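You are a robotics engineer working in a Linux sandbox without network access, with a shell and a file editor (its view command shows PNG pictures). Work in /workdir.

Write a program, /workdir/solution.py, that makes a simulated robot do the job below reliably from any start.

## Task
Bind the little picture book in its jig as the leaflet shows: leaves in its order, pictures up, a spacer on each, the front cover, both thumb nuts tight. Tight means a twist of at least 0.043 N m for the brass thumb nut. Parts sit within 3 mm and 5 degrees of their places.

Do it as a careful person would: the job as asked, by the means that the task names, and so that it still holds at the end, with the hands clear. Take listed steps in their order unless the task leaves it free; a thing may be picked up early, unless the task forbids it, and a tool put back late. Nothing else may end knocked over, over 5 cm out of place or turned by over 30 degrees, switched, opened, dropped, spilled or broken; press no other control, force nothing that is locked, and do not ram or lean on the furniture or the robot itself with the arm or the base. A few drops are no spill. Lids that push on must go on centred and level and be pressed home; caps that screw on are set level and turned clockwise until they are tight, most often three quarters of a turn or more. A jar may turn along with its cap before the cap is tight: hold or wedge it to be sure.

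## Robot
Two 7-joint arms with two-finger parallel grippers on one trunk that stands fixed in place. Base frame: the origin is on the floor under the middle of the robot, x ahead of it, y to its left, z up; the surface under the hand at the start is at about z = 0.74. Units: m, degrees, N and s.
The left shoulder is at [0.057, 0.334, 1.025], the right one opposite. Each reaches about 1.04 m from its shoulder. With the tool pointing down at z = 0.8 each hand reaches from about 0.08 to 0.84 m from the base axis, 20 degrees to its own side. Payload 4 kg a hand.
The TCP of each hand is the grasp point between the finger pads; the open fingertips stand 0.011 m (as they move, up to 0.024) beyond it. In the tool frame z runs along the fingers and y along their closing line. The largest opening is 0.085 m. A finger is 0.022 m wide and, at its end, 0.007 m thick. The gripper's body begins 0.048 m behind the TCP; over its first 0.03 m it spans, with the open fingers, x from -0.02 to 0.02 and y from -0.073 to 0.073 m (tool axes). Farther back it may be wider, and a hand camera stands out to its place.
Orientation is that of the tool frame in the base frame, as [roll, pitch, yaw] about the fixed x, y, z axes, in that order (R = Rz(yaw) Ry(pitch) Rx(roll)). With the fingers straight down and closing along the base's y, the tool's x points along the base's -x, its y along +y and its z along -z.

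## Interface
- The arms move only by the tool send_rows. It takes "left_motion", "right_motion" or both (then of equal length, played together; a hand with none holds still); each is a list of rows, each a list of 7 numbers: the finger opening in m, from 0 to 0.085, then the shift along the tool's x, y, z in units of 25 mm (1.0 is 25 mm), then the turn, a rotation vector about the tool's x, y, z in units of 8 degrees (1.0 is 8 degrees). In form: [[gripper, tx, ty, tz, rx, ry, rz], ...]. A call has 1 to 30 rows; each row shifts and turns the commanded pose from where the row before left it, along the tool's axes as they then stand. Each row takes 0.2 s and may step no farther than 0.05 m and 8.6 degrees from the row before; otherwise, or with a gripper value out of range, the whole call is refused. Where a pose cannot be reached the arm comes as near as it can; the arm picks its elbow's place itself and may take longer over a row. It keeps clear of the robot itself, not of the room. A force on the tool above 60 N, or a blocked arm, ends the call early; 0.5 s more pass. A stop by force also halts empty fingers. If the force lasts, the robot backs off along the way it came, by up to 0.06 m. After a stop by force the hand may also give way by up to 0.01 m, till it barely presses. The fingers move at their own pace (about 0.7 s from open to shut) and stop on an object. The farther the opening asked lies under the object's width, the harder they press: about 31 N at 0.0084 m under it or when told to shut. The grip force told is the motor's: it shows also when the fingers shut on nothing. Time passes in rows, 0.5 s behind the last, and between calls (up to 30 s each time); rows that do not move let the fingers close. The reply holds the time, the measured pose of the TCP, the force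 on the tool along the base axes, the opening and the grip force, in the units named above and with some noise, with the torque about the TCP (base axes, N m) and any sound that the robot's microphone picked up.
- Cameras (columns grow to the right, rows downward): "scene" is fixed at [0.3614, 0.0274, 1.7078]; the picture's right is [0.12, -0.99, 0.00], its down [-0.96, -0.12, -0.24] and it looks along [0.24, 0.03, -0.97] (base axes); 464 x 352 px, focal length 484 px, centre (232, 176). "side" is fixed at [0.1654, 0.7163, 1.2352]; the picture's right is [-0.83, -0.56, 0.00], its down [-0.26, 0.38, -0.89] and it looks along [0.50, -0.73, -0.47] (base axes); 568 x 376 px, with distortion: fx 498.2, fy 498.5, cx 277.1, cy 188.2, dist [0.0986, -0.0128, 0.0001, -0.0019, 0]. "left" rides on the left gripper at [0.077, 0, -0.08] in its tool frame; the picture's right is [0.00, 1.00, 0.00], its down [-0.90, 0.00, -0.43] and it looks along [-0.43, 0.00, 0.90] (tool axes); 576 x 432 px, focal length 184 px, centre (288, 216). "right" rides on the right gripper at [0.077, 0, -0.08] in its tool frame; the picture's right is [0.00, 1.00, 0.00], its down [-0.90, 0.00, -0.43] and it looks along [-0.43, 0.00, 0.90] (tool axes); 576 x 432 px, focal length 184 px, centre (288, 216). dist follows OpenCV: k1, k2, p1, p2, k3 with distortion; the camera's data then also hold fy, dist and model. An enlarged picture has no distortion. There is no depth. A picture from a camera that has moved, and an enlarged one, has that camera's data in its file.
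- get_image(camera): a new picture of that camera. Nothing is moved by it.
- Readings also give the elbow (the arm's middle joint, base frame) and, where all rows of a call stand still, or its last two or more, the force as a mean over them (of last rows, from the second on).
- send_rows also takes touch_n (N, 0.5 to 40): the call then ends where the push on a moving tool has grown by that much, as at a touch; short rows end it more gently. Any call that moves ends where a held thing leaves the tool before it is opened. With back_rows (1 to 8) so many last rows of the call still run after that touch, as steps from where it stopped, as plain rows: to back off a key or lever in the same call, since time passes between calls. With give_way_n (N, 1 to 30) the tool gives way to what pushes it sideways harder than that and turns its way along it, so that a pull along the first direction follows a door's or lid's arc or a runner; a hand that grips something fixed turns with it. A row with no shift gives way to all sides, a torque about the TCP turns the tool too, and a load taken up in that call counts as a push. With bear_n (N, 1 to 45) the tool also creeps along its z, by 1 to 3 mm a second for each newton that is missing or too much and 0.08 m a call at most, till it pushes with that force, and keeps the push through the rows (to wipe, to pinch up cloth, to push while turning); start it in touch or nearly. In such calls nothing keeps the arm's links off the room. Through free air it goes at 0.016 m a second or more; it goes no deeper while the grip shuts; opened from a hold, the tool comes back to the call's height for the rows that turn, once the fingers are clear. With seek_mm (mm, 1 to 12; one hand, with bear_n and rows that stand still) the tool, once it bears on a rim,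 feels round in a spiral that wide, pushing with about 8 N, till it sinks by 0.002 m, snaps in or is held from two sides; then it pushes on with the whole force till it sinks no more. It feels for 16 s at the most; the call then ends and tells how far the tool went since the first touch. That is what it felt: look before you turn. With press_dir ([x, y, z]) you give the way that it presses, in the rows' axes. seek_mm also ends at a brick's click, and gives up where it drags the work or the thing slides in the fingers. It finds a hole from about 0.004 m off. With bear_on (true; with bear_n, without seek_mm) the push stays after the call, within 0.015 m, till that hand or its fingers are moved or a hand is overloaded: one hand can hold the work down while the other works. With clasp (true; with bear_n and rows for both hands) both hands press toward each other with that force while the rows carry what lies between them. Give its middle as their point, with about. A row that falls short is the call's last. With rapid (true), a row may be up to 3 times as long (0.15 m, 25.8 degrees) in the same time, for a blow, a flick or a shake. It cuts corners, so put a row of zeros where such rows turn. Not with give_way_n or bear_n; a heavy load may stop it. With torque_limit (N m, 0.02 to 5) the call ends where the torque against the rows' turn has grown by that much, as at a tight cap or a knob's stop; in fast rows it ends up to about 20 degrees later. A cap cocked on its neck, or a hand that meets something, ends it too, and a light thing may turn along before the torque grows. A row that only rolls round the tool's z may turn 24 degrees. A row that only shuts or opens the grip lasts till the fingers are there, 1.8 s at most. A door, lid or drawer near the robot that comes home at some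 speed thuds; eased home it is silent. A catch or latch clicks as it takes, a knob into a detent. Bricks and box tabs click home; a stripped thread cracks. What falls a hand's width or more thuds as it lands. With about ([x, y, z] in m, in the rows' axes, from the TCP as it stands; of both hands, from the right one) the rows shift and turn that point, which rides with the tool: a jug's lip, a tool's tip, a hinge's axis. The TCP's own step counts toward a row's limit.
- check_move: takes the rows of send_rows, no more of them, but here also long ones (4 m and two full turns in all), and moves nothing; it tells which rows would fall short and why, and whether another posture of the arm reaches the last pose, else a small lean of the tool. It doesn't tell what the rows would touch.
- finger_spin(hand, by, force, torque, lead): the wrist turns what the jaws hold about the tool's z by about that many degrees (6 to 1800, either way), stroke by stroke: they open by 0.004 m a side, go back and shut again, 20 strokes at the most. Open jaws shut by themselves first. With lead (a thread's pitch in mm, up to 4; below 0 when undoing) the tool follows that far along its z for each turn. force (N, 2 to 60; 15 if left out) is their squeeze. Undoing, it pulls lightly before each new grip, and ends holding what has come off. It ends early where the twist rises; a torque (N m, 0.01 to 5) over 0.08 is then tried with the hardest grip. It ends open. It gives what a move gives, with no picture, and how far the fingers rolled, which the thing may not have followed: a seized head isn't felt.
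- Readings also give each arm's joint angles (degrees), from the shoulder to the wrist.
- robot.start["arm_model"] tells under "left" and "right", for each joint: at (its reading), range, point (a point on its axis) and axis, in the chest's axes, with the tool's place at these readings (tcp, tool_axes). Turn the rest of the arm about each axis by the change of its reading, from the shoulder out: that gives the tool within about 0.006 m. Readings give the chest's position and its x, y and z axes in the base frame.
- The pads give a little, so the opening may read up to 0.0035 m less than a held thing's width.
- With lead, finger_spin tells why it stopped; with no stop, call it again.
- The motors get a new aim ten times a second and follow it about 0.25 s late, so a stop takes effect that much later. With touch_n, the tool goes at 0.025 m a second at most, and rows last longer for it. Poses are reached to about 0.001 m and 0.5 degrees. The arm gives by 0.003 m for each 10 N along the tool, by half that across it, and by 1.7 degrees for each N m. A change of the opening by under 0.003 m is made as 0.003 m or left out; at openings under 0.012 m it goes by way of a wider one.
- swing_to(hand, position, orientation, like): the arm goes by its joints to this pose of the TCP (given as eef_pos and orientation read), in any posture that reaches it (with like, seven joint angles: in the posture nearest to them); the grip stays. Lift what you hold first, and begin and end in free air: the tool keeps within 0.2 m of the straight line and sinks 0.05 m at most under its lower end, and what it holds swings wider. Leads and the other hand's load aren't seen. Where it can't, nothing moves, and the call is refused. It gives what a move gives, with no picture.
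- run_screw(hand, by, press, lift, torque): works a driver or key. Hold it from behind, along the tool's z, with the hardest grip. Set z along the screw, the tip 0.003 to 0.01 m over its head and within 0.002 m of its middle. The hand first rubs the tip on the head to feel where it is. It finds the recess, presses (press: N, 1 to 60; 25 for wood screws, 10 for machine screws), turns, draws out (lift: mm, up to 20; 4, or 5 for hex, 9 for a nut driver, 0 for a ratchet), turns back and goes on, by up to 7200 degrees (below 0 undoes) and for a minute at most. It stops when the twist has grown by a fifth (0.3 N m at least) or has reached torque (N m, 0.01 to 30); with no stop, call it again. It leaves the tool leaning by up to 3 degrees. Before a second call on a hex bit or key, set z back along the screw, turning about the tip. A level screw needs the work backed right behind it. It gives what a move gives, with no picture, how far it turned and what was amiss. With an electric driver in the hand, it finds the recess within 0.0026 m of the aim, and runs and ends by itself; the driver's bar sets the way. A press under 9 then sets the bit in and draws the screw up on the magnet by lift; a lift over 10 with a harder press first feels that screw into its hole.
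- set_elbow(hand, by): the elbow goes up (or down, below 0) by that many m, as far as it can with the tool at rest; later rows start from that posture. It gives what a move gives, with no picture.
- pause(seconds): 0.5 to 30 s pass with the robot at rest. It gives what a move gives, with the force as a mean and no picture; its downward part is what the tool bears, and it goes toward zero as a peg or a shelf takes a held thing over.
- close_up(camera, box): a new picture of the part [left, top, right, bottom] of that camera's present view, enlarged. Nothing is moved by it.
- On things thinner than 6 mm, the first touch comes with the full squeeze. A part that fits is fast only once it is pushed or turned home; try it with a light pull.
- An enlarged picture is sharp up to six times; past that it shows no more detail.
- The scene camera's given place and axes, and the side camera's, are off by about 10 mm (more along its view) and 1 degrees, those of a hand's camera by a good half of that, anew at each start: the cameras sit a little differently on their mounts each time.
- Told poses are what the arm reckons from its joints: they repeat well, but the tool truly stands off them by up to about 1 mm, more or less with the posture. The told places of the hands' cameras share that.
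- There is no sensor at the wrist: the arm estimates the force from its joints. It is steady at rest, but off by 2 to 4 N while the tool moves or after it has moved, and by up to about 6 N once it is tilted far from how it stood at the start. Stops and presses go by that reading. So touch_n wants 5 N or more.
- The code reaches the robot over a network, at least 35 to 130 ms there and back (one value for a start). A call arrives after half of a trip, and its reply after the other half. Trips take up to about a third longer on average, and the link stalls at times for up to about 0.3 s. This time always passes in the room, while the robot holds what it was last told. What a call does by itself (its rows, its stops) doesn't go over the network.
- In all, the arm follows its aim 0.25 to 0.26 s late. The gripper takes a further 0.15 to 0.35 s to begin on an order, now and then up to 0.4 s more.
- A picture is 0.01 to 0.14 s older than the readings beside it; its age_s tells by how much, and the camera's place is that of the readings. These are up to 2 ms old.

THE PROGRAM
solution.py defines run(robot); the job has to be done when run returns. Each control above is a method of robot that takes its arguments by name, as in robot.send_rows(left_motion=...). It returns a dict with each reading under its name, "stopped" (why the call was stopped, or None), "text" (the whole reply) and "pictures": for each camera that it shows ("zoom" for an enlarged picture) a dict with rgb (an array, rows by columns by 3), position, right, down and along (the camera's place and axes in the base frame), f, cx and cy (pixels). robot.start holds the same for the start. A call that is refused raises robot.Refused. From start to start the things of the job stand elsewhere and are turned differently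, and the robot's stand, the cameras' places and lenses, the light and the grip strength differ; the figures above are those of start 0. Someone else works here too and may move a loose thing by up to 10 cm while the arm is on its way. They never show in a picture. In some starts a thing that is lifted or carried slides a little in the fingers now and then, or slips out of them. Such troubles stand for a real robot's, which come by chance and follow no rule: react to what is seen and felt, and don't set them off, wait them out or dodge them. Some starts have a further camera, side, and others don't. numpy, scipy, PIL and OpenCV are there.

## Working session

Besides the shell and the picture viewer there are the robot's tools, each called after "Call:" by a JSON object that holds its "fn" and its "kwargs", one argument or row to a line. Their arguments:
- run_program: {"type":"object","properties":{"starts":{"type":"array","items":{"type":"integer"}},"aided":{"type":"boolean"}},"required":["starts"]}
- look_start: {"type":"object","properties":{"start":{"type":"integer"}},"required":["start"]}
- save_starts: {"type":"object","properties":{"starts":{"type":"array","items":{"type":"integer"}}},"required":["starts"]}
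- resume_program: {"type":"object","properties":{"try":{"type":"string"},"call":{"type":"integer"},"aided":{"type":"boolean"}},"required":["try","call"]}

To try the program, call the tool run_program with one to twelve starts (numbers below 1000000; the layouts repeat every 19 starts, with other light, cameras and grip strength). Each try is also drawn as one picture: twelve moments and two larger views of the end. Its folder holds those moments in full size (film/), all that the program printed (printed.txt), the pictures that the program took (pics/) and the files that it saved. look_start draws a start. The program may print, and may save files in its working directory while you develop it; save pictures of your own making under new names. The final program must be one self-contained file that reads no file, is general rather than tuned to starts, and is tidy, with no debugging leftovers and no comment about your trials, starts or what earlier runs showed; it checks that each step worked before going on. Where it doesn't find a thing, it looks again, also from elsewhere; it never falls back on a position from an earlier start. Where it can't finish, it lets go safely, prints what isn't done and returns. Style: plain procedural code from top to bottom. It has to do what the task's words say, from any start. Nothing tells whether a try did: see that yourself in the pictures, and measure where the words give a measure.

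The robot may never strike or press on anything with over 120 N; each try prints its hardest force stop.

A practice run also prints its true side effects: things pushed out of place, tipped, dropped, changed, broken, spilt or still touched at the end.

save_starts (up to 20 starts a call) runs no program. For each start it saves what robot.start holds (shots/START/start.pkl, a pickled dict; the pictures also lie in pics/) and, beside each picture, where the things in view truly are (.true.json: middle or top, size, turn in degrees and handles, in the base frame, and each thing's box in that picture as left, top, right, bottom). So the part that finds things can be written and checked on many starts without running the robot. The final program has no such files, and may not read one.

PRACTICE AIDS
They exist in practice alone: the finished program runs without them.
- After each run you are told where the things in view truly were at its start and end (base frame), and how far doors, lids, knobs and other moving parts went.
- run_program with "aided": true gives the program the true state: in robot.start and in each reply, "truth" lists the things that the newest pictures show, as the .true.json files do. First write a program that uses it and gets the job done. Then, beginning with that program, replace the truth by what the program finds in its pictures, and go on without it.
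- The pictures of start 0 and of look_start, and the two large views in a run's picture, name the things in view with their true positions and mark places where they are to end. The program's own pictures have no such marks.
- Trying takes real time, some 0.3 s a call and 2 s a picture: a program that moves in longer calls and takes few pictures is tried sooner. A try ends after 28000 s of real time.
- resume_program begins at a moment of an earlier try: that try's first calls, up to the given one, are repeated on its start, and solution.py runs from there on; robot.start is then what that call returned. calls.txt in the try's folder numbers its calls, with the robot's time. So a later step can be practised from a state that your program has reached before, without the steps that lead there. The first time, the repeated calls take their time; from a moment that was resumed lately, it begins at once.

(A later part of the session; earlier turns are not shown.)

```bash
cd /workdir && head -c 29000 src/p3.py
```

```text
def take_stock(kind, count):
    """Where the parts of a kind wait, looking from further places till all have been seen."""
    found = []
    for T in sightings(kind, count=count, least=0.7 if kind == "nut" else 0.62):
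        if all(norm((middle(kind, T) - middle(kind, other))[:2]) > 0.025 for other in found):
            found.append(T)
        if len(found) == count:
            break
    return found


def survey():
    """Find the jig and the parts, read the leaflet and calibrate both cameras; gives the order of the leaves."""
    S.jig = search("jig")
    S.leaflet = leaflet_behind(S.jig)
    order = read_leaflet()
    for hand in HANDS:
        visit(hand, pose(downward(MID_HEADING[hand]), (0.55, middle("jig", S.jig)[1] + 0.12 * SIDE[hand], TABLE + 0.24)))
        leaves = [(kind, T) for kind in LEAVES for T in spot(hand, kind)] or [("blue", search("blue"))]
        calibrate(hand, *min(leaves, key=lambda leaf: norm(middle(*leaf) - S.shoulder[hand])))
    S.jig = level(search("jig"))
    S.known = {kind: take_stock(kind, 1) for kind in LEAVES + ("cover",)}
    S.known["spacer"] = take_stock("spacer", len(LEAVES))
    S.known["nut"] = [pose(p=(*middle("nut", T)[:2], TABLE)) for T in take_stock("nut", 2)]
    S.rests = [(SPACER_REST if kind == "spacer" else LEAF_REST, level(shift(z=REST - T[2, 3]) @ T))
               for kind in S.known for T in S.known[kind] if kind != "nut"]
    orient_jig()
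    S.leaflet[0, 3] = leaflet_behind(S.jig)[0, 3]
    return order


# ---------------------------------------------------------------- holding things

def way_up(T):
    """The steepest direction that runs along the finger pads of a hand in this pose."""
    return (0, 0, 1) - T[2, 1] * T[:3, 1]


def take(hand, kind, T, grip, width):
    """Lower the open fingers around a part, shut them on it and lift it."""
    above = pose(p=0.014 * way_up(T @ grip))
    if creep(hand, inv(above) @ steer(hand, above @ T @ grip, 0.008)) > 0.0015:
        follow(hand, [shift(z=(fingertip(width) - fingertip(opening(hand)) - 1) * MM) @ tool(hand)])
    face = pose(p=middle(kind, T)) if kind == "nut" else T @ shift(z=bounds(kind)[1, 2] * MM)
    if apply(inv(face), fingertips(tool(hand), width))[:, 2].min() > 0:
        raise Setback(f"the fingers cannot get down beside the {NAMES[kind]}")
    set_jaw(hand, width - 0.004)
    held = inv(tool(hand)) @ T
    held[1, 3] = inv(grip)[1, 3]
    S.held = SimpleNamespace(hand=hand, kind=kind, pose=held, width=width)
    if not gripping():
        raise Setback(f"the fingers missed the {NAMES[kind]}")
    move(hand, shift(z=0.02) @ S.aim[hand], 0.008)
    S.misses = 0


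def gripping():
    return S.held is not None and -0.002 < opening(S.held.hand) - S.held.width < 0.003


def in_hand():
    """Where the held part is now."""
    hand, kind = S.held.hand, S.held.kind
    if not gripping():
        raise Setback(f"the {NAMES[kind]} has left the fingers")
    view = look(hand, corners(kind, tool(hand) @ S.held.pose, 12))
    view.blockers += posts()
    guess = view.tool @ S.held.pose
    if kind == "nut":
        results = [fit(shape, guess, (3, 3, 0.01, 0.1, 0.1, 0.1), [view], widest=4, loose=shape == "crown")
                   for shape in RINGS]
    else:
        results = [fit(kind, guess, (4, 1, 3, 3, 6, 2), [view], widest=4)]
        if results[0].quality < 0.75:
            results.append(fit(kind, guess, (10, 2, 6, 10, 20, 3), [view], widest=12))
    result = max(results, key=lambda result: result.quality)
    if result.quality < 0.5:
        raise Setback(f"the {NAMES[kind]} cannot be made out in the fingers")
    S.held.pose = inv(view.tool) @ result.pose
    return result.pose


def release(hand):
    set_jaw(hand, opening(hand) + 0.01)
    S.held = None
    move(hand, raised(hand, S.aim[hand], CLEAR + 0.005), 0.01)


def put_back():
    """Lay the held part down where it came from, as level as the arm can."""
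    hand, kind, held = S.held.hand, S.held.kind, S.held.pose
    if kind == "nut":
        goals = [pose(downward(*angles)) for angles in product(range(0, 360, 30), range(LEANS[0], LEANS[1] + 1, 2))]
    else:
        goals = [home @ inv(held) @ pose(rot("y", tip)) for home in both_ways(kind, S.home) for tip in range(-40, 41, 5)]
    heights, options = relief(S.height), []
    for goal in goals:
        goal = pose(p=middle(kind, S.home) - middle(kind, goal @ held)) @ goal
        goal = shift(z=S.home[2, 3] - corners(kind, goal @ held)[:, 2].min()) @ goal
        fall = max(0.0, TABLE + 0.001 - fingertips(goal, S.held.width)[:, 2].min())
        goal = shift(z=fall) @ goal
        cramped = clearance(heights, apply(goal, underside(S.held.width)[1])) < 0.002
        options.append((strain(hand, [goal]) + 3 * slant(goal @ held) + 3 * fall / MM + 1000 * cramped, goal))
    if not ranked(options):
        raise Setback(f"the {NAMES[kind]} cannot be taken back to its place")
    goal = ranked(options)[0][1]
    travel(hand, shift(z=0.015) @ goal)
    creep(hand, shift(z=-0.0005) @ goal)
    S.last_seen = middle(kind, S.home)
    release(hand)


def let_go():
    """After a setback: put down what is still held, open the fingers and lift them clear."""
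    for hand in HANDS:
        try:
            if gripping() and S.held.hand == hand:
                put_back()
        except Setback as trouble:
            print(f"Setback: {trouble}")
            if gripping():
                creep(hand, shift(z=TABLE - tool(hand)[2, 3]) @ S.aim[hand])
        if S.held and S.held.hand == hand:
            S.last_seen, S.held = middle(S.held.kind, tool(hand) @ S.held.pose), None
        if fingertips(tool(hand), opening(hand))[:, 2].min() < CLEAR:
            set_jaw(hand, max(S.jaw[hand], opening(hand) + 0.006 * (S.reading[hand + "_gripper_force"] > 3)))
            follow(hand, path(hand, S.aim[hand], drawn_in(hand, raised(hand, S.aim[hand], CLEAR + 0.005)), 0.01))


def regroup(trouble):
    """Report a setback, let go and give both arms a fresh posture."""
    print(f"Setback: {trouble}")
    let_go()
    for hand in HANDS:
        try:
            park(hand)
        except Setback as further:
            print(f"Setback: {further}")
        unfold(hand)


def next_part(kind):
    """The place where the next part of a kind was seen at the start, if it was."""
    S.home = S.known[kind].pop(0) if S.known[kind] else None
    S.last_seen = None if S.home is None else middle(kind, S.home)
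    return S.home


def find_part(kind):
    """Find a part that is not where it was thought to be, passing over those that still wait or are in place."""
    others = [middle(kind, T) for T in S.known[kind] + (fastened() if kind == "nut" else [])]

    def astray(T):
        return T is not None and all(norm((middle(kind, T) - other)[:2]) > 0.012 for other in others)

    for T in filter(astray, sightings(kind, S.last_seen, len(others) + 1, (0.0, 0.02, 0.04))):
        T = examine(kind, T)
        if astray(T):
            S.home, S.last_seen = level(T) if S.home is None else S.home, middle(kind, T)
            return T
    if not S.known[kind]:
        raise Setback(f"the {NAMES[kind]} is nowhere to be seen")
    return next_part(kind)


# ---------------------------------------------------------------- leaves, spacers and the cover

def flat_grip(kind, x, heading, lean):
    """The tool's pose in the frame of a flat part that it holds across its width."""
    angle = np.radians(abs(lean)) + 1e-6
    depth = 2.5 + 0.4 * PAD * np.sin(angle)
    height = depth + bounds(kind)[1, 2] / 2
    behind = -height * np.tan(angle)
    ahead = min(height / np.tan(angle), 2 * PAD / np.cos(angle) + behind)
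    way = 1 if lean >= 0 else -1
    corner = np.array([-way * (ahead + behind) / 2, 0, -depth])
    tcp = corner - downward(0, lean) @ (-way * PAD, 0, fingertip(2 * HALF * MM))
    return pose(rot("z", heading), (x * MM, 0, 0)) @ pose(downward(0, lean), tcp * MM)


def plan_flat(kind, T):
    """The hand and grip that reach both the part and the posts, as upright as can be.

    Where the jig is far off, the part is threaded with a slight tilt, which its holes allow.
    """
    for tilt in (0, 3, 5, 7):
        options = []
        for start, heading, lean in product(both_ways(kind, T), (0, 180), range(-12, 31, 2)):
            grip = flat_grip(kind, 0 if kind == "spacer" else -24, heading, lean)
            for hand, way in product(HANDS, (-1, 1)):
                end = S.jig @ pose(rot("x", way * tilt))
                stops = [shift(z=z) @ P @ grip for P in (end, start) for z in (0.045, 0)]
                options.append((strain(hand, stops) + abs(lean) * (1 if lean > 0 else 2), hand, start, grip))
        if ranked(options):
            return ranked(options)[0][1:]
    raise Setback(f"the {NAMES[kind]} is out of reach")


def on_rest(T):
    return slant(T) < 2.5 and abs(T[2, 3] - REST) < 0.003


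def pick_flat(kind, T):
    hand, T, grip = plan_flat(kind, T)
    use(hand)
    S.jaw[hand] = 2 * HALF * MM + GAP
    travel(hand, shift(z=0.045) @ T @ grip)
    result = fit(kind, T, (10, 10, 5, 1, 1, 8), [look(hand, corners(kind, T, 14))])
    if result.quality < 0.6:
        raise Setback(f"the {NAMES[kind]} is not where it was")
    take(hand, kind, result.pose, grip, 2 * HALF * MM)
    in_hand()


def threaded(T):
    """Is a flat part in this pose face up with both holes on the posts?"""
    holes = apply(inv(S.jig) @ T, grid([0], (-HOLE_Y, HOLE_Y), [0]) * MM) / MM
    off = norm(holes[:, :2] - [[0, -HOLE_Y], [0, HOLE_Y]], axis=1).max()
    return slant(T) < 30 and holes[:, 2].max() < POST_TOP - 2 and off < 2.5


def thread_flat(layer):
    """Lower the held part over the posts and let it drop onto the stack; gives where it then lies."""
    hand, kind = S.held.hand, S.held.kind

    def over(height, x=0.0, y=0.0):
        for tilt in sorted(range(-9, 10), key=abs):
            part = S.jig @ pose(rot("x", tilt), np.array([x, y, POST_TOP + abs(tilt) / 3]) * MM)
            goal = part @ inv(S.held.pose)
            if stretch(hand, goal) < REACH and -goal[2, 2] > np.cos(np.radians(40)):
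                return shift(z=height * MM) @ goal
        raise Setback(f"the {NAMES[kind]} has turned too far in the fingers")

    for x, y in ((0, 0), (0, 0), (0.7, 0), (-0.7, 0), (0, 0.7), (0, -0.7)):
        for back in (0, 30, -30):
            travel(hand, over(9, back))
            if measure_jig(hand, (in_hand(), *(bounds(kind) + [[-1.5], [1.5]]))):
                break
        else:
            raise Setback("the jig is not where it was")
        aim = steer(hand, over(2.5, x, y), 0.0065)
        drop = apply(inv(S.jig), fingertips(tool(hand), opening(hand)))[:, 2].min() - (layer + 1) * MM
        aim = shift(z=-min(drop, (POST_TOP + 2 - layer) * MM)) @ aim
        short = creep(hand, aim)
        if threaded(in_hand()):
            break
    else:
        raise Setback(f"the {NAMES[kind]} does not go on the posts")
    for aside in circle(4)[[0, 2, 1, 3]] * 0.8 * MM:
        if short > 0.002:       # a hole has caught on the shoulder below the thread
            move(hand, shift(z=short + 0.0015) @ pose(p=aside) @ aim, 0.003)
            short = creep(hand, pose(p=aside) @ aim, 0.002)
    release(hand)
    S.last_seen = middle(kind, S.jig)
    S.height = max(S.height, layer + bounds(kind)[1, 2])
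    return in_stack(hand, kind, layer) if measure_jig(hand) else None


def in_stack(hand, kind, layer):
    """The pose of a part if it is seen to lie flat in its place in the stack, else None."""
    place = S.jig @ shift(z=layer * MM)
    view = look(hand, corners(kind, place, 12))
    view.blockers += posts()
    result = fit(kind, place, (2, 2, 8, 5, 5, 3), [view])
    return result.pose if result.quality > 0.65 and seated(kind, result.pose, layer) else None


def like_jig(kind, T):
    """Of the two poses of a part whose ends look alike, the one that points the jig's way."""
    return end_for_end(kind, T) if kind in ("spacer", "back") and T[:3, 0] @ S.jig[:3, 0] < 0 else T


def seated(kind, T, layer):
    off = (corners(kind, inv(S.jig) @ like_jig(kind, T)) - corners(kind, shift(z=layer * MM))) / MM
    flat = abs(off[:, 2]).max() < (3 if kind == "spacer" else 2)        # a small part's height is hard to judge
    return flat and norm(off.mean(0)[:2]) < 2.8 and norm(off[:, :2], axis=1).max() < 5


def add_flat(kind, layer):
    """Bring one flat part into the stack, whatever befalls it on the way."""
    T = next_part(kind)
    for _ in range(16):
        try:
            T = recover_flat(kind, layer) if T is None else T
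            if seated(kind, T, layer):
                S.top = S.top if kind == "spacer" else (kind, layer)
                return
            pick_flat(kind, T)
            T = thread_flat(layer)
        except Setback as trouble:
            regroup(trouble)
            T = None
    raise Setback(f"the {NAMES[kind]} could not be put in its place")


# ---------------------------------------------------------------- setting things right

def relief(layer):
    """A height map, in cells of 1 mm, of the rests, the waiting parts, the jig and the book."""
    boxes = [(S.jig, (JIG[0], -JIG[2], JIG_FOOT), (JIG[1], JIG[2], -1)),
             (S.jig, (FAR, -HALF, 0), (NEAR, HALF, layer)),
             (S.jig, (FAR, -HALF, 0), (STEP - 2, HALF, LEAF * np.ceil(layer / LEAF))), *posts()]
    boxes += [(T, *bounds(kind)) for kind in S.known for T in S.known[kind]]
    for rest, T in S.rests:
        boxes += [(T, *ridge) for ridge in rest[1:]]
        boxes += [(pose(T[:3, :3], (T + beside)[:3, 3] / 2), *rest[0]) for other, beside in S.rests
                  if other == rest and norm((beside - T)[:3, 3]) < 0.09]
    heights = np.full((2000, 2000), TABLE, np.float32)
    heights[abs(np.arange(2000) - cells(middle("jig", S.jig))[1]) > ROOM] = TABLE + 0.13
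    margin = np.array([1.5, 1.5, 0])
    solids = [apply(T, grid(*zip(low - margin, high + margin)) * MM) for T, low, high in boxes]
    for points in sorted(solids, key=lambda points: points[:, 2].max()):
        cv2.fillConvexPoly(heights, cv2.convexHull(cells(points)), float(points[:, 2].max()))
    return heights


def cells(points):
    return np.int32(np.rint(points[..., :2] / MM + (0, 1000)))


def clearance(heights, points):
    where = cells(points)
    return (points[..., 2] - heights[where[..., 1], where[..., 0]]).min(-1)


@lru_cache
def underside(width):
    """Points on the fingertips, and on the rest of the hand, that can meet something as it takes this width."""
    half, tip, across = width / MM / 2, fingertip(width), np.linspace(-PAD, PAD, 5)
    tips = np.vstack([grid(across, (half + 1, half + 4, half + 7), [tip]),
                      grid(across, [half + 7 + GAP / MM / 2], [fingertip(width + GAP)])])
    body = np.vstack([grid((-8, 0, 8), (half + 17, half + 24), [tip - 18]),
                      grid(range(-20, 21, 8), np.arange(half + 4, half + 38, 8), [tip - 38]),
                      grid(range(-40, 33, 8), range(4, 45, 8), [-47]), grid(range(-56, 101, 8), (4, 12, 20), [-60]),
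                      grid([-56], range(4, 53, 16), range(-200, -60, 20))])
    return [np.vstack([points, points * (1, -1, 1)]) * MM for points in (tips, body)]


def sunk(G, width, depth, heights):
    """A hand's pose with the fingertips let down past G by this depth, or as far as there is room; None if none."""
    tips, body = underside(width)
    G = G @ shift(z=-fingertip(width) * MM)
    sinks = -np.arange(-14, depth, 0.5)[:, None] * MM * way_up(G)
    free = np.cumprod(clearance(heights, apply(G, tips) + sinks[:, None]) > -0.0003).sum()
    G = pose(p=sinks[free - 1]) @ G
    return G if free and clearance(heights, apply(G, body)) > 0.002 else None


def flat_pinches(kind, T, hold, half, heights):
    """Ways to pinch a fallen flat part at one place, as (flaw, tool pose, width): the more edge covered, the better."""
    low, high = bounds(kind)
    rims = block_edges(low[0], high[0] if kind in ("spacer", "cover") else STEP, HALF, high[2], high[2], np.zeros(3))
    rims = np.array([rim[:, :3] for rim in (rims[2:] if half == HALF else rims[:2])]) * MM
    for roll, heading, lean in product(range(-20, 21, 5), (0, 180), range(-30, 31, 5)):
        sine, cosine = np.sin(np.radians(abs(roll))), np.cos(np.radians(roll))
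        width = (2 * half * cosine + high[2] * sine) * MM
        G = T @ hold @ pose(rot("x", roll) @ downward(heading, lean), (0, 0, high[2] * MM))
        G = sunk(G, width, high[2] + 2.5 + half * sine, heights)
        if G is None or -G[2, 2] < 0.8:
            continue
        tips = apply(G, underside(width)[0])
        grounded = clearance(heights, tips) < 0.0005        # then the tips have to bear down
        if grounded and half == HALF and tips[:, 2].min() > S.jig[2, 3] - 0.0004:
            G, grounded = shift(z=0.0012) @ G, False        # but astride the book they would pinch it too
        x, _, z = np.moveaxis(apply(inv(G) @ T, rims) / MM, -1, 0)
        covered = ((abs(x) < PAD) * np.clip(fingertip(width) - z - 0.7, 0, 3.5)).sum(1).min()
        if covered > 2:
            yield 400 / covered + abs(roll) + abs(lean) / 4, shift(z=-0.002 * grounded) @ G, width


def nut_pinches(T, turn, heights):
    """Ways to pinch a fallen nut from one side, as (flaw, tool pose, width): the easier to stand it up, the better."""
    heading = np.degrees(np.arctan2(T[1, 2], T[0, 2])) + turn
    for lean, offset in product((LEANS[0], -15, 0, 15, 30, 40), range(-8, 9, 2)):
        ahead, across, down = T[:3, 2] @ downward(heading, lean)
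        by_ends = abs(across) > 0.98
        width = (NUT_H if by_ends else 2 * NUT_R) * MM
        G = sunk(pose(downward(heading, lean), middle("nut", T)) @ shift(offset * MM), width, 5.5, heights)
        if G is None or (abs(across) > 0.2 and not by_ends):
            continue
        x, _, z = middle("nut", inv(G) @ T) / MM
        inside = min(PAD - abs(x), fingertip(width) - z)
        needed = 180 if by_ends else np.degrees(np.arctan2(ahead, -down))
        if inside > 1.5:
            yield 100 / inside + 2 * abs(needed - np.clip(needed, *LEANS)) + abs(lean) / 4, G, width


def plan_pinches(kind, T, heights):
    """The best hand, grip and width for each place where a fallen part can be pinched, best first."""
    if kind == "nut":
        places = [nut_pinches(T, turn, heights) for turn in range(0, 360, 15)]
    elif kind == "spacer":
        places = [flat_pinches(kind, T, shift(x * MM), HALF, heights) for x in (-10, 0, 10)]
        places += [flat_pinches(kind, T, pose(rot("z", 90), (0, y * MM, 0)), SPACER_HALF, heights)
                   for y in range(-28, 29, 7)]
    else:
        places = [flat_pinches(kind, T, shift(x * MM), HALF, heights) for x in range(-99, -14, 7)]
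    choices = []
    for pinches in places:
        options = []
        for (flaw, G, width), hand in product(pinches, HANDS):
            grip = inv(T) @ G
            there = strain(hand, [shift(z=0.03) @ G, G])
            back = min(50, *(strain(hand, [home @ grip]) for home in both_ways(kind, S.home)))
            overhang = middle(kind, inv(grip))[0] / MM
            options.append((flaw + there + back + max(overhang / 8, -overhang / 3), hand, grip, width))
        choices += ranked(options)[:1]
    return [choice[1:] for choice in ranked(choices)]


def rub(kind, T, point, ways, heights):
    """Draw a part through these shifts, with the shut fingers on a point of its face."""
    options = []
    for hand, heading, lean in product(HANDS, range(-90, 91, 15), range(0, 31, 6)):
        G = pose(downward(heading, lean), point) @ shift(PAD * (lean > 0) * MM, 0, -fingertip(0) * MM)
        room = min(0.002, clearance(heights, apply(G, np.vstack(underside(0)))))
        options.append((strain(hand, [G]) + lean - 10 * room / MM, hand, G))
    if not ranked(options):
        raise Setback(f"the {NAMES[kind]} is out of reach")
    _, hand, G = ranked(options)[0]
    use(hand)
    S.jaw[hand] = 0.0
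    travel(hand, shift(z=0.015) @ G, max(CLEAR, corners(kind, T)[:, 2].max() + 0.01))
    creep(hand, shift(z=-0.01) @ G, 0.002)
    follow(hand, [pose(p=way) @ S.aim[hand] for way in ways], bear_n=5)
    move(hand, raised(hand, S.aim[hand], CLEAR + 0.02))


def coax(kind, T, heights):
    """Slide a fallen part a little way toward free room."""
    low, high = bounds(kind)
    around = grid(np.arange(low[0] - 12, high[0] + 13, 3), np.arange(low[1] - 12, high[1] + 13, 3), [0])
    around = apply(turned_nut(T) if kind == "nut" else T, around * MM)
    way = min((rot("z", angle) @ (0.015, 0, 0) for angle in range(0, 360, 30)),
              key=lambda way: np.maximum(0, -clearance(heights, (around + way)[:, None])).sum())
    rub(kind, T, middle(kind, T), np.linspace(way / 10, way, 10), heights)


def settle(kind, T, layer):
    """Work a part off the shoulders of the posts, in widening circles."""
    circles = np.tile(circle(8), (2, 1)) * np.linspace(1, 2, 16)[:, None] * MM
    rub(kind, T, apply(T, (0, 0, STUB * MM)), circles, relief(layer))


def fetch_home(kind, T, layer):
    """Take a fallen part back to where it waited; each miss in a row calls for another way of doing it."""
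    heights = relief(layer)
    choices = plan_pinches(kind, T, heights) if S.misses % 3 else []
    if not choices:
        coax(kind, T, heights)
        T = find_part(kind)
        choices = plan_pinches(kind, T, heights)
    if not choices:
        raise Setback(f"there is no room for the fingers beside the {NAMES[kind]}")
    hand, grip, width = choices[min(len(choices) - 1, 2 * (S.misses % 3 == 2))]
    use(hand)
    S.jaw[hand] = width + GAP
    travel(hand, pose(p=0.035 * way_up(T @ grip)) @ T @ grip, max(CLEAR, corners(kind, T)[:, 2].max() + 0.01))
    take(hand, kind, T, grip, width)
    in_hand()
    put_back()


def recover_flat(kind, layer, rubs=3):
    """Find a flat part that has gone astray and make ready for a new try; gives where the part then lies."""
    find_jig()
    T = in_stack(visit(*vantage(middle(kind, S.jig))), kind, layer)
    T = find_part(kind) if T is None else T
    if seated(kind, T, layer):
        return T
    if rubs and threaded(like_jig(kind, T)):
        settle(kind, T, layer)
        return recover_flat(kind, layer, rubs - 1)
    S.misses += 1
    if S.misses > 1 or not on_rest(T):
        fetch_home(kind, T, layer)
        T = S.home
    square_book()
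    return T


def recover_nut():
    """Find a nut that has gone astray and stand it on its open end where it waited; gives its pose.

    Picked up with the hand leaning one way and put down with it leaning the other, it tips by a quarter turn.
    """
    for _ in range(5):
        T = find_part("nut")
        if slant(T) < 10 and norm((T - S.home)[:3, 3]) < 0.015:
            return pose(p=T[:3, 3])
        S.misses += 1
        fetch_home("nut", T, STACK + COVER)
    raise Setback("the thumb nut will not stand up")


def fit_top(hand):
    """Fit the uppermost leaf or cover of the book."""
    kind, layer = S.top
    place = S.jig @ shift(z=layer * MM)
    view = look(hand, corners(kind, place, 16))
    view.blockers += posts()
    if kind == "cover":
        view.blockers += [(post_tip(y), (-NUT_R, -NUT_R, -7), (NUT_R, NUT_R, NUT_H)) for y in (-HOLE_Y, HOLE_Y)]
    elif kind in LEAVES:
        view.blockers.append((place @ shift(z=STUB * MM), *(bounds("spacer") + [[-1.5], [1.5]])))
    return fit(kind, place, (6, 6, 8, 5, 5, 8), [view])


def near_jig(kind, T):
    return norm((middle(kind, T) - middle(kind, S.jig))[:2]) < 0.06


def reseat_book(T):
    """Take the whole book by its sides, set it square in the jig and slide it off the fence that it rides on."""
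    downhill = np.clip(T[:2, 2] * 0.06, -0.002, 0.002)
    inside = near_jig(S.top[0], T)
    height = S.jig[2, 3] + 0.001 if inside else max(TABLE + COVER * MM, apply(T, (FAR / 2 * MM, 0, -S.top[1] * MM))[2])
    T = pose(rot("z", yaw_of(T)), (*T[:2, 3], height))
    options = []
    for hand, heading, lean in product(HANDS, (0, 180), range(-12, 31, 2)):
        grip = flat_grip("cover", (FAR + NEAR) / 2, heading, lean)
        stops = [shift(z=z) @ P @ grip for P in (T, S.jig) for z in (0.035, 0)]
        options.append((strain(hand, stops) + abs(lean), hand, grip))
    _, hand, grip = min(options, key=lambda option: option[0])
    use(hand)
    S.jaw[hand] = 0.07
    travel(hand, shift(z=0.035) @ T @ grip)
    creep(hand, T @ grip)
    set_jaw(hand, 0.052)
    move(hand, shift(z=0.004) @ S.aim[hand], 0.003)
    if not inside:
        travel(hand, shift(z=0.01) @ S.jig @ grip)
    creep(hand, shift(z=-0.0055) @ steer(hand, shift(z=0.005) @ S.jig @ grip, 0.002), 0.001)
    follow(hand, [shift(*downhill * share) @ S.aim[hand] for share in (0.5, 1)])
    release(hand)


def square_book():
    """See to it that the book, as far as it is stacked, lies flat between the jig's fences."""
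    kind, layer = S.top
    for aside in (0, 0, 0.05, -0.05, 0, 0.05, -0.05):
        find_jig()
        hand = visit(*vantage(middle(kind, S.jig), aside))
        top = fit_top(hand)
        found = [top.pose] if top.quality > 0.55 else [
            T for T in spot(hand, kind, 4) if kind != "back" or near_jig(kind, T)]
        if found and seated(kind, found[0], layer):
            return
        if found:
            reseat_book(like_jig(kind, found[0]))
    raise Setback(f"the book does not lie flat in the jig with the {NAMES[kind]} on top")


# ---------------------------------------------------------------- thumb nuts

def nut_grip(heading, lean):
    """The tool's pose in the frame of an upright nut, with the fingertips just above its lower rim."""
    corner = np.array([0.24 * lean - PAD, 0, 2.5])
    tcp = corner - downward(0, lean) @ (-PAD, 0, fingertip(2 * NUT_R * MM))
    return pose(rot("z", heading)) @ pose(downward(0, lean), tcp * MM)


def plan_nut(y, T=None):
    """The hand, heading and lean for turning a nut on this post, and the headings for picking it up at T."""
    for leans in ([0], range(6, 28, 3)):
        options = []
        for lean, hand in product(leans, HANDS):
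            sweep = (-STROKE / 2, 0, STROKE / 2) if lean else (-65, 0, 65)
            cost, heading = min((strain(hand, [shift(z=z) @ post_tip(y) @ nut_grip(heading + turn, lean)
                                               for turn in sweep for z in (0.014, -0.008)]), heading)
                                for heading in range(-90, 91, 10))
            picks = [(0, heading)] if T is None else sorted(
                (strain(hand, [shift(z=z) @ T @ nut_grip(pick, lean) for z in (0.035, 0)]), pick)
                for pick in range(-135, 136, 45))
            reachable = [pick for effort, pick in picks if np.isfinite(effort)]
            options.append((cost + picks[0][0] / 4 + lean, hand, heading, lean, reachable))
        if ranked(options):
            return ranked(options)[0][1:]
    raise Setback("a thumb nut or its post is out of reach")


def stroke(hand, nut, degrees, sink=0.0):
    """Turn the hand clockwise about the nut's axis, aiming lower by sink in mm."""
    steps = np.linspace(0, degrees, int(np.ceil(abs(degrees) / 6)) + 1)[1:]
    start = shift(z=-sink * MM) @ inv(nut) @ S.aim[hand]
    stopped = follow(hand, [nut @ pose(rot("z", -step)) @ start for step in steps])
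    if stopped and "left the tool" not in stopped:
        raise Setback(f"the {hand} hand was stopped: {stopped}")


def spin(hand, degrees):
    """Let the wrist turn the nut, then wind back; gives how far it got if the nut held it back."""
    before = S.reading[hand + "_joint angles"][6]
    S.reading = reply = S.robot.finger_spin(hand=hand, by=degrees, force=20, torque=TIGHT, lead=PITCH)
    S.aim[hand] = tool(hand)
    set_jaw(hand, 0.024)
    back = SIDE[hand] * (before - S.reading[hand + "_joint angles"][6])
    follow(hand, [S.aim[hand] @ pose(rot("z", step)) for step in np.linspace(0, back, int(abs(back) / 8) + 2)[1:]])
    return reply["fingers rolled"] if "twist" in (reply["stopped"] or "") else None


def pick_nut(hand, T, grip):
    use(hand)
    S.jaw[hand] = 0.026
    travel(hand, shift(z=0.035) @ T @ grip)
    result = fit("nut", T, (10, 10, 0.3, 0.1, 0.1, 0.1), [look(hand, corners("nut", T, 14))], widest=9)
    if result.quality < 0.6:
        raise Setback("the thumb nut is not where it was")
    take(hand, "nut", result.pose, grip, 2 * NUT_R * MM)
    in_hand()


def cover_picture(hand):
    """The colours around the cover's punched end, and where they can be seen."""
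    face = apply(S.jig, grid(range(-60, 16), range(-32, 33), [STACK + COVER]) * MM)
    colours, seen = rectify(look(hand, face), face.reshape(76, 65, 3))
    return np.log(colours + 6), seen


def set_nut(hand, y, heading):
    """Set the held nut level on a post; gives where it then is.

    Its rim is first touched on the post's tip. Once it has gone on, it sits clearly lower
    than that, and the book comes along if it is drawn away.
    """
    def sight(height):
        if not measure_jig(hand, (in_h
```

```bash
cd /workdir && tail -c +29001 src/p3.py
```

```text
and(), *bounds("nut"))):
            raise Setback("the jig is not where it was")
        if norm((S.held.pose - as_picked)[:3, 3]) > 0.002:
            raise Setback("the thumb nut has slid in the fingers")
        return find_tip(hand, pose(p=(*post_tip(y)[:2, 3], height)))

    def lower(tip, aside, above):
        goal = shift(z=above) @ tip @ pose(p=rot("z", heading) @ (*aside, 0) * MM) @ turn @ inv(S.held.pose)
        creep(hand, shift(z=-above - 0.006) @ steer(hand, goal, 0.006), 0.001)
        if not gripping():
            raise Setback("the thumb nut has left the fingers")
        return pose(p=(tool(hand) @ S.held.pose)[:3, 3])

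    def draw_away():
        touching = S.aim[hand]
        travel(hand, lookout)
        if np.mean(norm(cover_picture(hand)[0] - before, axis=-1)[seen] > 0.5) > 0.25:
            move(hand, raised(hand, touching, CLEAR))
            creep(hand, touching, 0.002)
            release(hand)
            raise Setback("the book came along with the thumb nut")

    as_picked = S.held.pose
    turn = pose(rot("z", heading - heading_of(hand, S.aim[hand]) + yaw_of(S.aim[hand] @ as_picked)))
    lookout = pose(p=rot("z", heading) @ (-0.012, 0, 0.014)) @ post_tip(y) @ turn @ inv(as_picked)
    travel(hand, lookout)
    before, seen = cover_picture(hand)
    for aside in ((0, 0), (0, 0), (0.8, 0), (-0.8, 0), (0, 0.8), (0, -0.8)):
        height = post_tip(y)[2, 3]
        rim = lower(sight(height), (0, 4.4), 0.003)[2, 3]
        draw_away()
        if abs(rim - height) < 0.0028:
            nut = lower(sight(rim), aside, 0.0015)
            if nut[2, 3] < rim - 0.0012:
                return nut
            draw_away()
    raise Setback("the thumb nut does not go on the post")


def start_nut(y, T, tries):
    """Pick up a nut, set it on a post and give it its first turn."""
    hand, heading, lean, picks = plan_nut(y, T)
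    pick_nut(hand, T, nut_grip(picks[tries % len(picks)], lean))
    nut = set_nut(hand, y, heading + STROKE / 2)
    S.held = None
    stroke(hand, nut, STROKE)
    S.thread_left = THREAD - PITCH * STROKE / 360
    release(hand)


def nut_on_post(hand, nut, heading):
    """Measure a nut on its post from both ends of a stroke, with the hand open; None if it is not there."""
    views = []
    for turn in (-STROKE / 2, STROKE / 2):
        stroke(hand, nut, heading_of(hand, S.aim[hand]) - heading - turn)
        views.append(look(hand, corners("nut", nut, 10)))
    result = fit("crown", nut, (2, 2, 6, 0.1, 0.1, 0.1), views, widest=4, loose=True)
    return pose(p=result.pose[:3, 3]) if result.quality > 0.45 else None


def nut_gap(hand, nut, heading):
    """Where a nut that has to be on its post is, and how far above the cover in mm."""
    nut = nut_on_post(hand, nut, heading)
    if nut is None:
        raise Setback("the thumb nut is not on its post")
    return nut, (nut[2, 3] - S.jig[2, 3]) / MM - STACK - COVER


def spin_tight(hand, heading, nut):
    """Run a nut down with an upright hand, till the wrist twice in a row feels that it is tight."""
    felt = False
    for _ in range(10):
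        nut, gap = nut_gap(hand, nut, heading)
        if felt and gap > SEATED:
            raise Setback("the thumb nut jams above the cover")
        nut = shift(z=-min(0.5, gap) * MM) @ nut
        stroke(hand, nut, STROKE / 2)
        move(hand, nut @ nut_grip(heading, 0))
        rolled = spin(hand, 90 if felt else 720)
        if felt and rolled is not None and rolled < 45:
            return
        felt = rolled is not None
    raise Setback("the thumb nut does not get tight")


def turn_on(hand, heading, lean, nut, degrees):
    """Take a fresh grip on a nut and turn it, bearing down so that the book stays in the jig."""
    stroke(hand, nut, heading_of(hand, S.aim[hand]) - heading)
    move(hand, nut @ nut_grip(heading, lean))
    set_jaw(hand, 0.009)
    stroke(hand, nut, degrees, 1.5)
    if opening(hand) / MM > 2 * NUT_R - 1.5:
        S.thread_left -= PITCH * (heading - heading_of(hand, tool(hand))) / 360
    S.jaw[hand] = 0.024
    follow(hand, [S.aim[hand]] * 3 + [shift(z=0.0015) @ S.aim[hand]])


def stroke_tight(hand, heading, lean, nut):
    """Run a nut down with a leaning hand.

    Its wrist cannot tell the nut's twist from the post's, so it turns on past the end of the thread,
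    in short strokes. There the pads slip on the knurl, which takes more twist than the job asks.
    """
    nut, gap = nut_gap(hand, nut, heading)
    if gap > max(0.0, S.thread_left) + SEATED:
        S.thread_left = min(gap + 1, THREAD)
    for _ in range(8):
        at_first = S.thread_left
        for _ in range(6):
            if S.thread_left > -OVERRUN:
                lower = min(gap, 1 + at_first - S.thread_left) * MM
                degrees = STROKE if S.thread_left > PITCH / 3 else STROKE / 2
                turn_on(hand, heading + STROKE / 2, lean, shift(z=-lower) @ nut, degrees)
        nut, gap = nut_gap(hand, nut, heading)
        if gap > max(0.0, S.thread_left) + SEATED:
            raise Setback("the thumb nut stands too high")
        if S.thread_left <= -OVERRUN:
            return
    raise Setback("the thumb nut does not get tight")


def tighten_nut(y):
    """Run the nut on this post down tight; tells whether there is one."""
    hand, heading, lean, _ = plan_nut(y)
    nut = shift(z=-0.004) @ post_tip(y)
    use(hand)
    S.jaw[hand] = 0.026
    travel(hand, shift(z=0.022) @ nut @ nut_grip(heading - STROKE / 2, lean))
    nut = nut_on_post(hand, nut, heading)
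    if nut is None:
        return False
    creep(hand, nut @ nut_grip(heading + STROKE / 2, lean))
    if lean:
        stroke_tight(hand, heading, lean, nut)
    else:
        spin_tight(hand, heading, nut)
    move(hand, raised(hand, S.aim[hand], CLEAR + 0.01), 0.01)
    return True


def add_nut(y):
    """Screw a nut tight on one post, whatever befalls it on the way."""
    T, S.thread_left = next_part("nut"), THREAD
    for tries in range(16):
        try:
            square_book()
            if T is not None:
                start_nut(y, T, tries)
            if tighten_nut(y):
                S.nuts.append(y)
                return
            T = recover_nut()
        except Setback as trouble:
            regroup(trouble)
            T = None
    raise Setback("a thumb nut could not be screwed on")


# ---------------------------------------------------------------- the job

def prepare():
    for hand in reversed(HANDS):
        unfold(hand)
    for _ in range(3):
        try:
            return survey()
        except Setback as trouble:
            print(f"Setback: {trouble}")
    raise Setback("the work place could not be surveyed")


def run(robot):
    set_up(robot)
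    left = ["the leaves and spacers", "the front cover", "the thumb nuts"]
    try:
        for count, colour in enumerate(prepare()):
            add_flat(colour, count * LEAF)
            add_flat("spacer", count * LEAF + STUB)
        left.pop(0)
        add_flat("cover", STACK)
        left.pop(0)
        add_nut(-HOLE_Y)
        add_nut(HOLE_Y)
        left = ["the book's seat in the jig"]
        square_book()
        print("The book is bound and both thumb nuts are tight.")
    except (Setback, robot.Refused) as trouble:
        print(f"Not finished: {', '.join(left)} ({trouble}).")
    for hand in HANDS:
        try:
            let_go()
            park(hand)
        except Setback as trouble:
            print(f"The {hand} hand is not parked: {trouble}")
```

```bash
cd /workdir && cat src/dbg.py && cat mk.sh && cat src/e19.py && cat off.py && cat res.sh
```

```text
# ======== debugging tail
import pickle, time, os, builtins
np.set_printoptions(precision=2,suppress=True,linewidth=200)
def _show(W): return '(%.1f %.1f %.1f|%.1f %.1f %.1f)'%(*(W[:3,3]*1e3),*Rotation.from_matrix(W[:3,:3]).as_euler('xyz',degrees=True))
_lf=open('log.txt','w',buffering=1)
def log(*a): builtins.print('%6.1f #%d'%(S.reading['time_s'],S.robot._n if isinstance(S.robot._n,int) else 0),*a,file=_lf)
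def print(*a): log('PRINT',*a); builtins.print('#%d'%S.robot._n,*[str(x)[:130] for x in a])
_fit=fit; _cnt=[0]; SAVE=True
def _draw(view,kind,r,txt):
    im=np.clip(view.image,0,255).astype(np.uint8)[:,:,::-1].copy()
    m=find_edges(view,r.pose,kind,.6*MM)
    if len(m):
        e=misfit(view,r.pose,m); uv=pixels(view,apply(inv(view.camera)@r.pose,m[:,:3]))
        for (u,v),x,g,sc in zip(uv,e,m[:,6],m[:,7]): cv2.circle(im,(int(u*16),int(v*16)),14,(0,255,0) if g and abs(x)<max(.4*MM,1/sc) else (0,0,255),-1,cv2.LINE_AA,4)
    cv2.putText(im,txt,(4,425),0,.45,(0,255,255),1); return im
def _pack(view): return {**{k:v for k,v in vars(view).items() if k not in('image','raw')},'png':cv2.imencode('.jpg',np.clip(view.raw,0,255).astype(np.uint8),[1,97,cv2.IMWRITE_JPEG_SAMPLING_FACTOR,cv2.IMWRITE_JPEG_SAMPLING_FACTOR_444])[1],'gain':S.lens[view.hand].gain}
import sys
def fit(kind,guess,slack,views,*a,**k):
    r=_fit(kind,guess,slack,views,*a,**k); _cnt[0]+=1
    log('fit%03d'%_cnt[0],[n for n in (sys._getframe(i).f_code.co_name for i in (1,2,3,4,5,6)) if n not in('fit','fit_loose','<listcomp>','<genexpr>')][0],kind,'q %.2f n %d'%(r.quality,len(r.edges)),_show(r.pose),'d',_show(inv(guess)@r.pose),*(['jig:',_show(inv(S.jig)@r.pose)] if hasattr(S,'jig') and norm((S.jig-r.pose)[:2,3])<.03 and kind!='jig' else []))
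    if SAVE:
        os.makedirs('fits',exist_ok=True); cv2.imwrite('fits/%03d.jpg'%_cnt[0],_draw(views[-1],kind,r,'%s %.2f'%(kind,r.quality)))
        pickle.dump(([_pack(v) for v in views],kind,guess,slack,a,r.pose),open('fits/%03d.pkl'%_cnt[0],'wb'))
    return r
_look=look; _last=[None]; _cp=camera_pose
def camera_pose(p):
    _last[0]=p['rgb']; return _cp(p)
def look(hand,*a,**k):
    v=_look(hand,*a,**k); v.raw=_last[0]; v.hand=hand; v.n=S.robot._n
    if not a and SAVE: os.makedirs('fits',exist_ok=True); pickle.dump(_pack(v),open('fits/wide%03d.pkl'%v.n,'wb')); log('wide%03d'%v.n)
    return v
def _sound():
    for k,v in S.reading.items():
        if ('sound' in k or 'hear' in k or 'micro' in k) and v: log('SOUND',k,v); builtins.print('#%d SOUND'%S.robot._n,v)
_follow=follow; VERB=True
def follow(hand,poses,**o):
    s=_follow(hand,poses,**o); r=S.reading; _sound()
    if VERB and poses: log('  mv',hand[0],len(poses),_show(tool(hand)),'err',(tool(hand)-poses[-1])[:3,3]*1e3,'F',r[hand+'_ft_force'],'w',r[hand+'_grip_width'],r[hand+'_gripper_force'],o or '',(s or '')[:90])
    return s
def truth(name=''):
    t=S.robot.get_image(camera='scene').get('truth') or []
    return [(x['name'],x['centre'],x['yaw'],x['tilt']) for x in t if name in x['name']]
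def save_state(name='state'):
    pickle.dump({k:v for k,v in vars(S).items() if k not in('robot','reading')},open('%s.pkl'%name,'wb')); log('STATE',name)
def load_state(robot,path):
    vars(S).update(pickle.load(open('/workdir/runs/'+path+'.pkl','rb'))); S.robot=robot; S.reading=robot.start
    for h in HANDS: S.aim[h]=tool(h)
def side(p,r=.05,cam='side'):
    pic=S.robot.get_image(camera=cam); log('   TRUTH',[(x['name'][:10],x['centre'],x['yaw'],x['tilt']) for x in pic.get('truth') or [] if norm(np.subtract(x['centre'],p))<.075])
    pic=pic['pictures'][cam]; q=apply(inv(camera_pose(pic)),p); u,v=pic['cx']+pic['f']*q[0]/q[2],pic['cy']+pic['f']*q[1]/q[2]; w=pic['f']*r/q[2]
    z=S.robot.close_up(camera=cam,box=[int(u-w*1.5),int(v-w),int(u+w*1.5),int(v+w)])['pictures']['zoom']
    _cnt[0]+=1; os.makedirs('fits',exist_ok=True); cv2.imwrite('fits/%03d_side.jpg'%_cnt[0],z['rgb'][:,:,::-1])
def _wrap(name,before=None,after=None):
    f=globals()[name]
    def g(*a,**k):
        if before: before(*a)
        r=f(*a,**k)
        if after: after(r,*a)
        return r
    globals()[name]=g
_step=[0]
def _st(*a): save_state('s%d'%_step[0]); log('STEP',*a); _step[0]+=1
_wrap('add_flat',_st); _wrap('add_nut',_st)
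_wrap('let_go',lambda: save_state('e%d'%S.robot._n))
_wrap('plan_flat',None,lambda r,*a: log('PLAN',a[0],r[0],_show(r[2])))
_wrap('take',lambda h,k,T,g,w: log('TAKE',sys._getframe(2).f_code.co_name,k,h,_show(T),'grip',_show(g),'w %.1f'%(w*1e3)))
_wrap('examine',None,lambda r,*a: log('EXAMINED',a[0],None if r is None else (_show(r),'axis',r[:3,2])))
_wrap('release',lambda h: S.held and log('RELEASE',S.held.kind,_show(tool(h)@S.held.pose),'slant %.0f'%slant(tool(h)@S.held.pose)))
_wrap('coax',lambda k,T,h: log('COAX',k,_show(T)))
_wrap('settle',lambda k,T,l: log('SETTLE',k,_show(inv(S.jig)@T)))
_cpic=[]
def _cpl(r,h):
    _cnt[0]+=1; cv2.imwrite('fits/%03d_cover.png'%_cnt[0],np.clip((np.exp(r[0])-6)*r[1][...,None],0,255).astype(np.uint8)[:,:,::-1])
    if sys._getframe(2).f_code.co_name=='set_nut': _cpic[:]=r; log('COVERPIC',_cnt[0])
    else: log('COVERDIFF',_cnt[0],'%.2f'%np.mean(norm(r[0]-_cpic[0],axis=-1)[_cpic[1]]>.5))
_wrap('cover_picture',None,_cpl)
_wrap('reseat_book',lambda T: log('RESEAT',_show(inv(S.jig)@T)))
_wrap('plan_nut',None,lambda r,*a: log('PLAN nut',r))
_wrap('nut_on_post',lambda *a: None,lambda r,*a: log('NUT gap',None if r is None else '%.2f'%((r[2,3]-S.jig[2,3])/MM-22)))
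_sj=set_jaw
def set_jaw(hand,w):
    if 'fingers rolled' in S.reading: log('SPIN',S.reading['fingers rolled'],S.reading['strokes'],S.reading['stopped']); _sound()
    _sj(hand,w)
_wrap('find_tip',None,lambda r,*a: log('TIP',(r-a[1])[:3,3]*1e3,'z %.2f'%(a[1][2,3]*1e3)))
_wrap('creep',None,lambda r,*a: S.held and S.held.kind=='nut' and log('NUTZ',_show(tool(a[0])@S.held.pose)))
import warnings; warnings.filterwarnings('ignore')
def snap(hand,tag=''):
    v=_look(hand,apply(tool(hand),grid((-.03,.03),(-.03,.03),(0,.04)))); _cnt[0]+=1
    cv2.imwrite('fits/%03d_snap.jpg'%_cnt[0],np.clip(v.image,0,255).astype(np.uint8)[:,:,::-1]); log('SNAP',_cnt[0],tag,truth('nut'))
#!/bin/sh
cd /workdir; cat src/p1.py src/p2.py src/p3.py src/dbg.py $1 > solution.py; python3 -m pyflakes solution.py 2>/dev/null; python3 -c "import ast;ast.parse(open('solution.py').read())"

_rel=release; _rng=np.random.default_rng()
def release(hand):
    if sys._getframe(1).f_code.co_name=='thread_flat' and (S.held.kind=='cover' or _rng.random()<.5):
        z=(inv(S.jig)@tool(hand)@S.held.pose)[2,3]; a=_rng.random()*6.28
        move(hand,shift(z=0.0225-z)@S.aim[hand],.003)
        follow(hand,[shift(1.4*MM*np.cos(a),1.4*MM*np.sin(a))@S.aim[hand]]); log('HANG')
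    _rel(hand)
_once=set()
def _allow(y):
    ok=y in _once; _once.add(y); return ok
# offline helpers: load the program's sources and replay saved views
import pickle, json, glob, sys, os
import numpy as np, cv2
from types import SimpleNamespace
exec(''.join(open('/workdir/src/%s.py'%n).read() for n in ('p1','p2','p3')))
np.set_printoptions(precision=2,suppress=True,linewidth=200)
def show(W): return '(%.1f %.1f %.1f|%.1f %.1f %.1f)'%(*(W[:3,3]*1e3),*Rotation.from_matrix(W[:3,:3]).as_euler('xyz',degrees=True))
def unpack(v):
    v=dict(v); rgb=cv2.imdecode(v.pop('png'),1); view=SimpleNamespace(**v); view.raw=rgb
    view.image=cv2.GaussianBlur((rgb*view.gain).astype(np.float32),(0,0),0.7); return view
def loadfit(run,k):
    views,kind,guess,slack,a,res=pickle.load(open('/workdir/runs/%s/fits/%03d.pkl'%(run,k),'rb'))
    return [unpack(v) for v in views],kind,guess,slack,a,res
def loadwide(run,n): return unpack(pickle.load(open('/workdir/runs/%s/fits/wide%03d.pkl'%(run,n),'rb')))
def loadstate(path): vars(S).update(pickle.load(open('/workdir/runs/'+path+'.pkl','rb')))
def draw(view,kind,T,txt=''):
    im=np.clip(view.image,0,255).astype(np.uint8)[:,:,::-1].copy()
    m=find_edges(view,T,kind,.6*MM)
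    if len(m):
        e=misfit(view,T,m); uv=pixels(view,apply(inv(view.camera)@T,m[:,:3]))
        for (u,v),x,g,sc in zip(uv,e,m[:,6],m[:,7]): cv2.circle(im,(int(u*16),int(v*16)),14,(0,255,0) if g and abs(x)<max(.4*MM,1/sc) else (0,0,255),-1,cv2.LINE_AA,4)
    cv2.putText(im,txt,(4,425),0,.45,(0,255,255),1); return im
#!/bin/sh
# res.sh STATE "python statement(s)"
cd /workdir; cat > src/res.py <<EOT

def run(robot):
    load_state(robot,'$1')
    if not hasattr(S,'nuts'): S.nuts=[]
    for T in S.known['nut']: T[2,3]=TABLE
    if S.top[0]=='spacer': S.top=(LEAVES[int(S.top[1]//LEAF)],S.top[1]-STUB)
    def next_part(kind):
        globals()['next_part']=_np; return None
    _np=globals()['next_part']; globals()['next_part']=next_part
    regroup('resumed')
    $2
    for h in HANDS: park(h)
EOT
./mk.sh src/res.py
```

```bash
cd /workdir && grep -v ' mv ' runs/047_start147/log.txt | awk -F'[# ]' '{print}' | grep -n "" | sed -n '1,5p'; grep -v ' mv ' runs/047_start147/log.txt | grep -E "PRINT|STEP|RESEAT|SETTLE|HANG|COVERDIFF" | cut -c1-200
```

```text
1:  17.7 #6 wide006
2:  17.7 #7 fit001 spot jig q 0.98 n 233 (620.4 35.9 754.6|0.7 -0.2 89.7) d (0.9 -3.9 -7.4|0.7 -0.2 -0.3)
3:  30.3 #13 wide013
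4:  30.3 #14 fit002 spot blue q 0.98 n 329 (477.1 130.2 755.0|0.2 0.4 179.7) d (-0.6 0.3 3.5|0.2 0.4 -0.3)
5:  30.3 #15 fit003 spot blue q 0.63 n 216 (571.2 130.1 754.4|0.7 -1.1 -0.4) d (0.7 -0.4 2.9|0.7 -1.1 -0.4)
 124.6 #123 STEP blue 0.0
 152.8 #145 HANG
 155.3 #149 STEP spacer 2.0
 179.8 #173 HANG
 182.5 #177 STEP pink 4.5
 210.4 #199 HANG
 212.9 #203 STEP spacer 6.5
 242.4 #225 HANG
 292.5 #263 PRINT Setback: the fingers missed the spacer
 321.1 #279 STEP green 9.0
 342.1 #299 HANG
 344.7 #303 STEP spacer 11.0
 364.0 #325 STEP yellow 13.5
 385.0 #345 HANG
 410.2 #373 SETTLE yellow (0.6 -0.4 20.3|0.1 -3.7 -0.1)
 444.7 #390 STEP spacer 15.5
 470.2 #412 HANG
 473.3 #416 STEP cover 18.0
 499.8 #438 HANG
 502.2 #442 STEP -20.0
 530.5 #469 COVERDIFF 163 0.11
 539.3 #481 COVERDIFF 167 0.65
 545.9 #486 PRINT Setback: the book came along with the thumb nut
 562.3 #497 RESEAT (4.5 1.6 20.8|0.1 -1.4 0.7)
 583.2 #514 RESEAT (-0.4 -0.1 20.6|-0.3 -1.6 0.0)
 605.2 #531 RESEAT (-0.2 0.4 20.7|0.0 -1.8 0.0)
 627.0 #548 RESEAT (-0.6 0.8 18.9|-4.0 0.4 -0.3)
 907.7 #610 STEP 20.0
 941.9 #640 COVERDIFF 192 0.13
 951.2 #652 COVERDIFF 196 0.62
 958.3 #658 PRINT Setback: the book came along with the thumb nut
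 977.0 #669 RESEAT (-5.7 -1.0 21.2|-1.3 -1.8 0.4)
 998.5 #687 RESEAT (-5.7 0.6 20.3|-1.1 -0.7 0.0)
1021.1 #705 RESEAT (-1.0 0.6 20.8|0.4 -2.0 -0.2)
1043.2 #722 RESEAT (0.3 -0.2 21.9|-1.5 -2.0 -0.1)
1065.0 #739 RESEAT (-5.9 0.7 21.3|-0.9 -1.8 0.2)
1170.9 #823 PRINT Setback: the right hand was stopped: stopped in row 4 (right hand): the held thing left the tool; the commanded pose is now the measured one
1226.5 #887 PRINT Setback: the book does not lie flat in the jig with the front cover on top
1267.0 #941 PRINT Setback: the book does not lie flat in the jig with the front cover on top
1307.3 #995 PRINT Setback: the book does not lie flat in the jig with the front cover on top
1347.2 #1049 PRINT Setback: the book does not lie flat in the jig with the front cover on top
1389.2 #1103 PRINT Setback: the book does not lie flat in the jig with the front cover on top
1429.2 #1157 PRINT Setback: the book does not lie flat in the jig with the front cover on top
1469.6 #1211 PRINT Setback: the book does not lie flat in the jig with the front cover on top
1509.9 #1265 PRINT Setback: the book does not lie flat in the jig with the front cover on top
1550.0 #1319 PRINT Setback: the book does not lie flat in the jig with the front cover on top
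1590.2 #1373 PRINT Setback: the book does not lie flat in the jig with the front cover on top
1630.3 #1427 PRINT Setback: the book does not lie flat in the jig with the front cover on top
1670.5 #1481 PRINT Setback: the book does not lie flat in the jig with the front cover on top
1711.6 #1535 PRINT Setback: the book does not lie flat in the jig with the front cover on top
1752.1 #1589 PRINT Setback: the book does not lie flat in the jig with the front cover on top
1758.7 #1593 PRINT Not finished: the thumb nuts (a thumb nut could not be screwed on).
```

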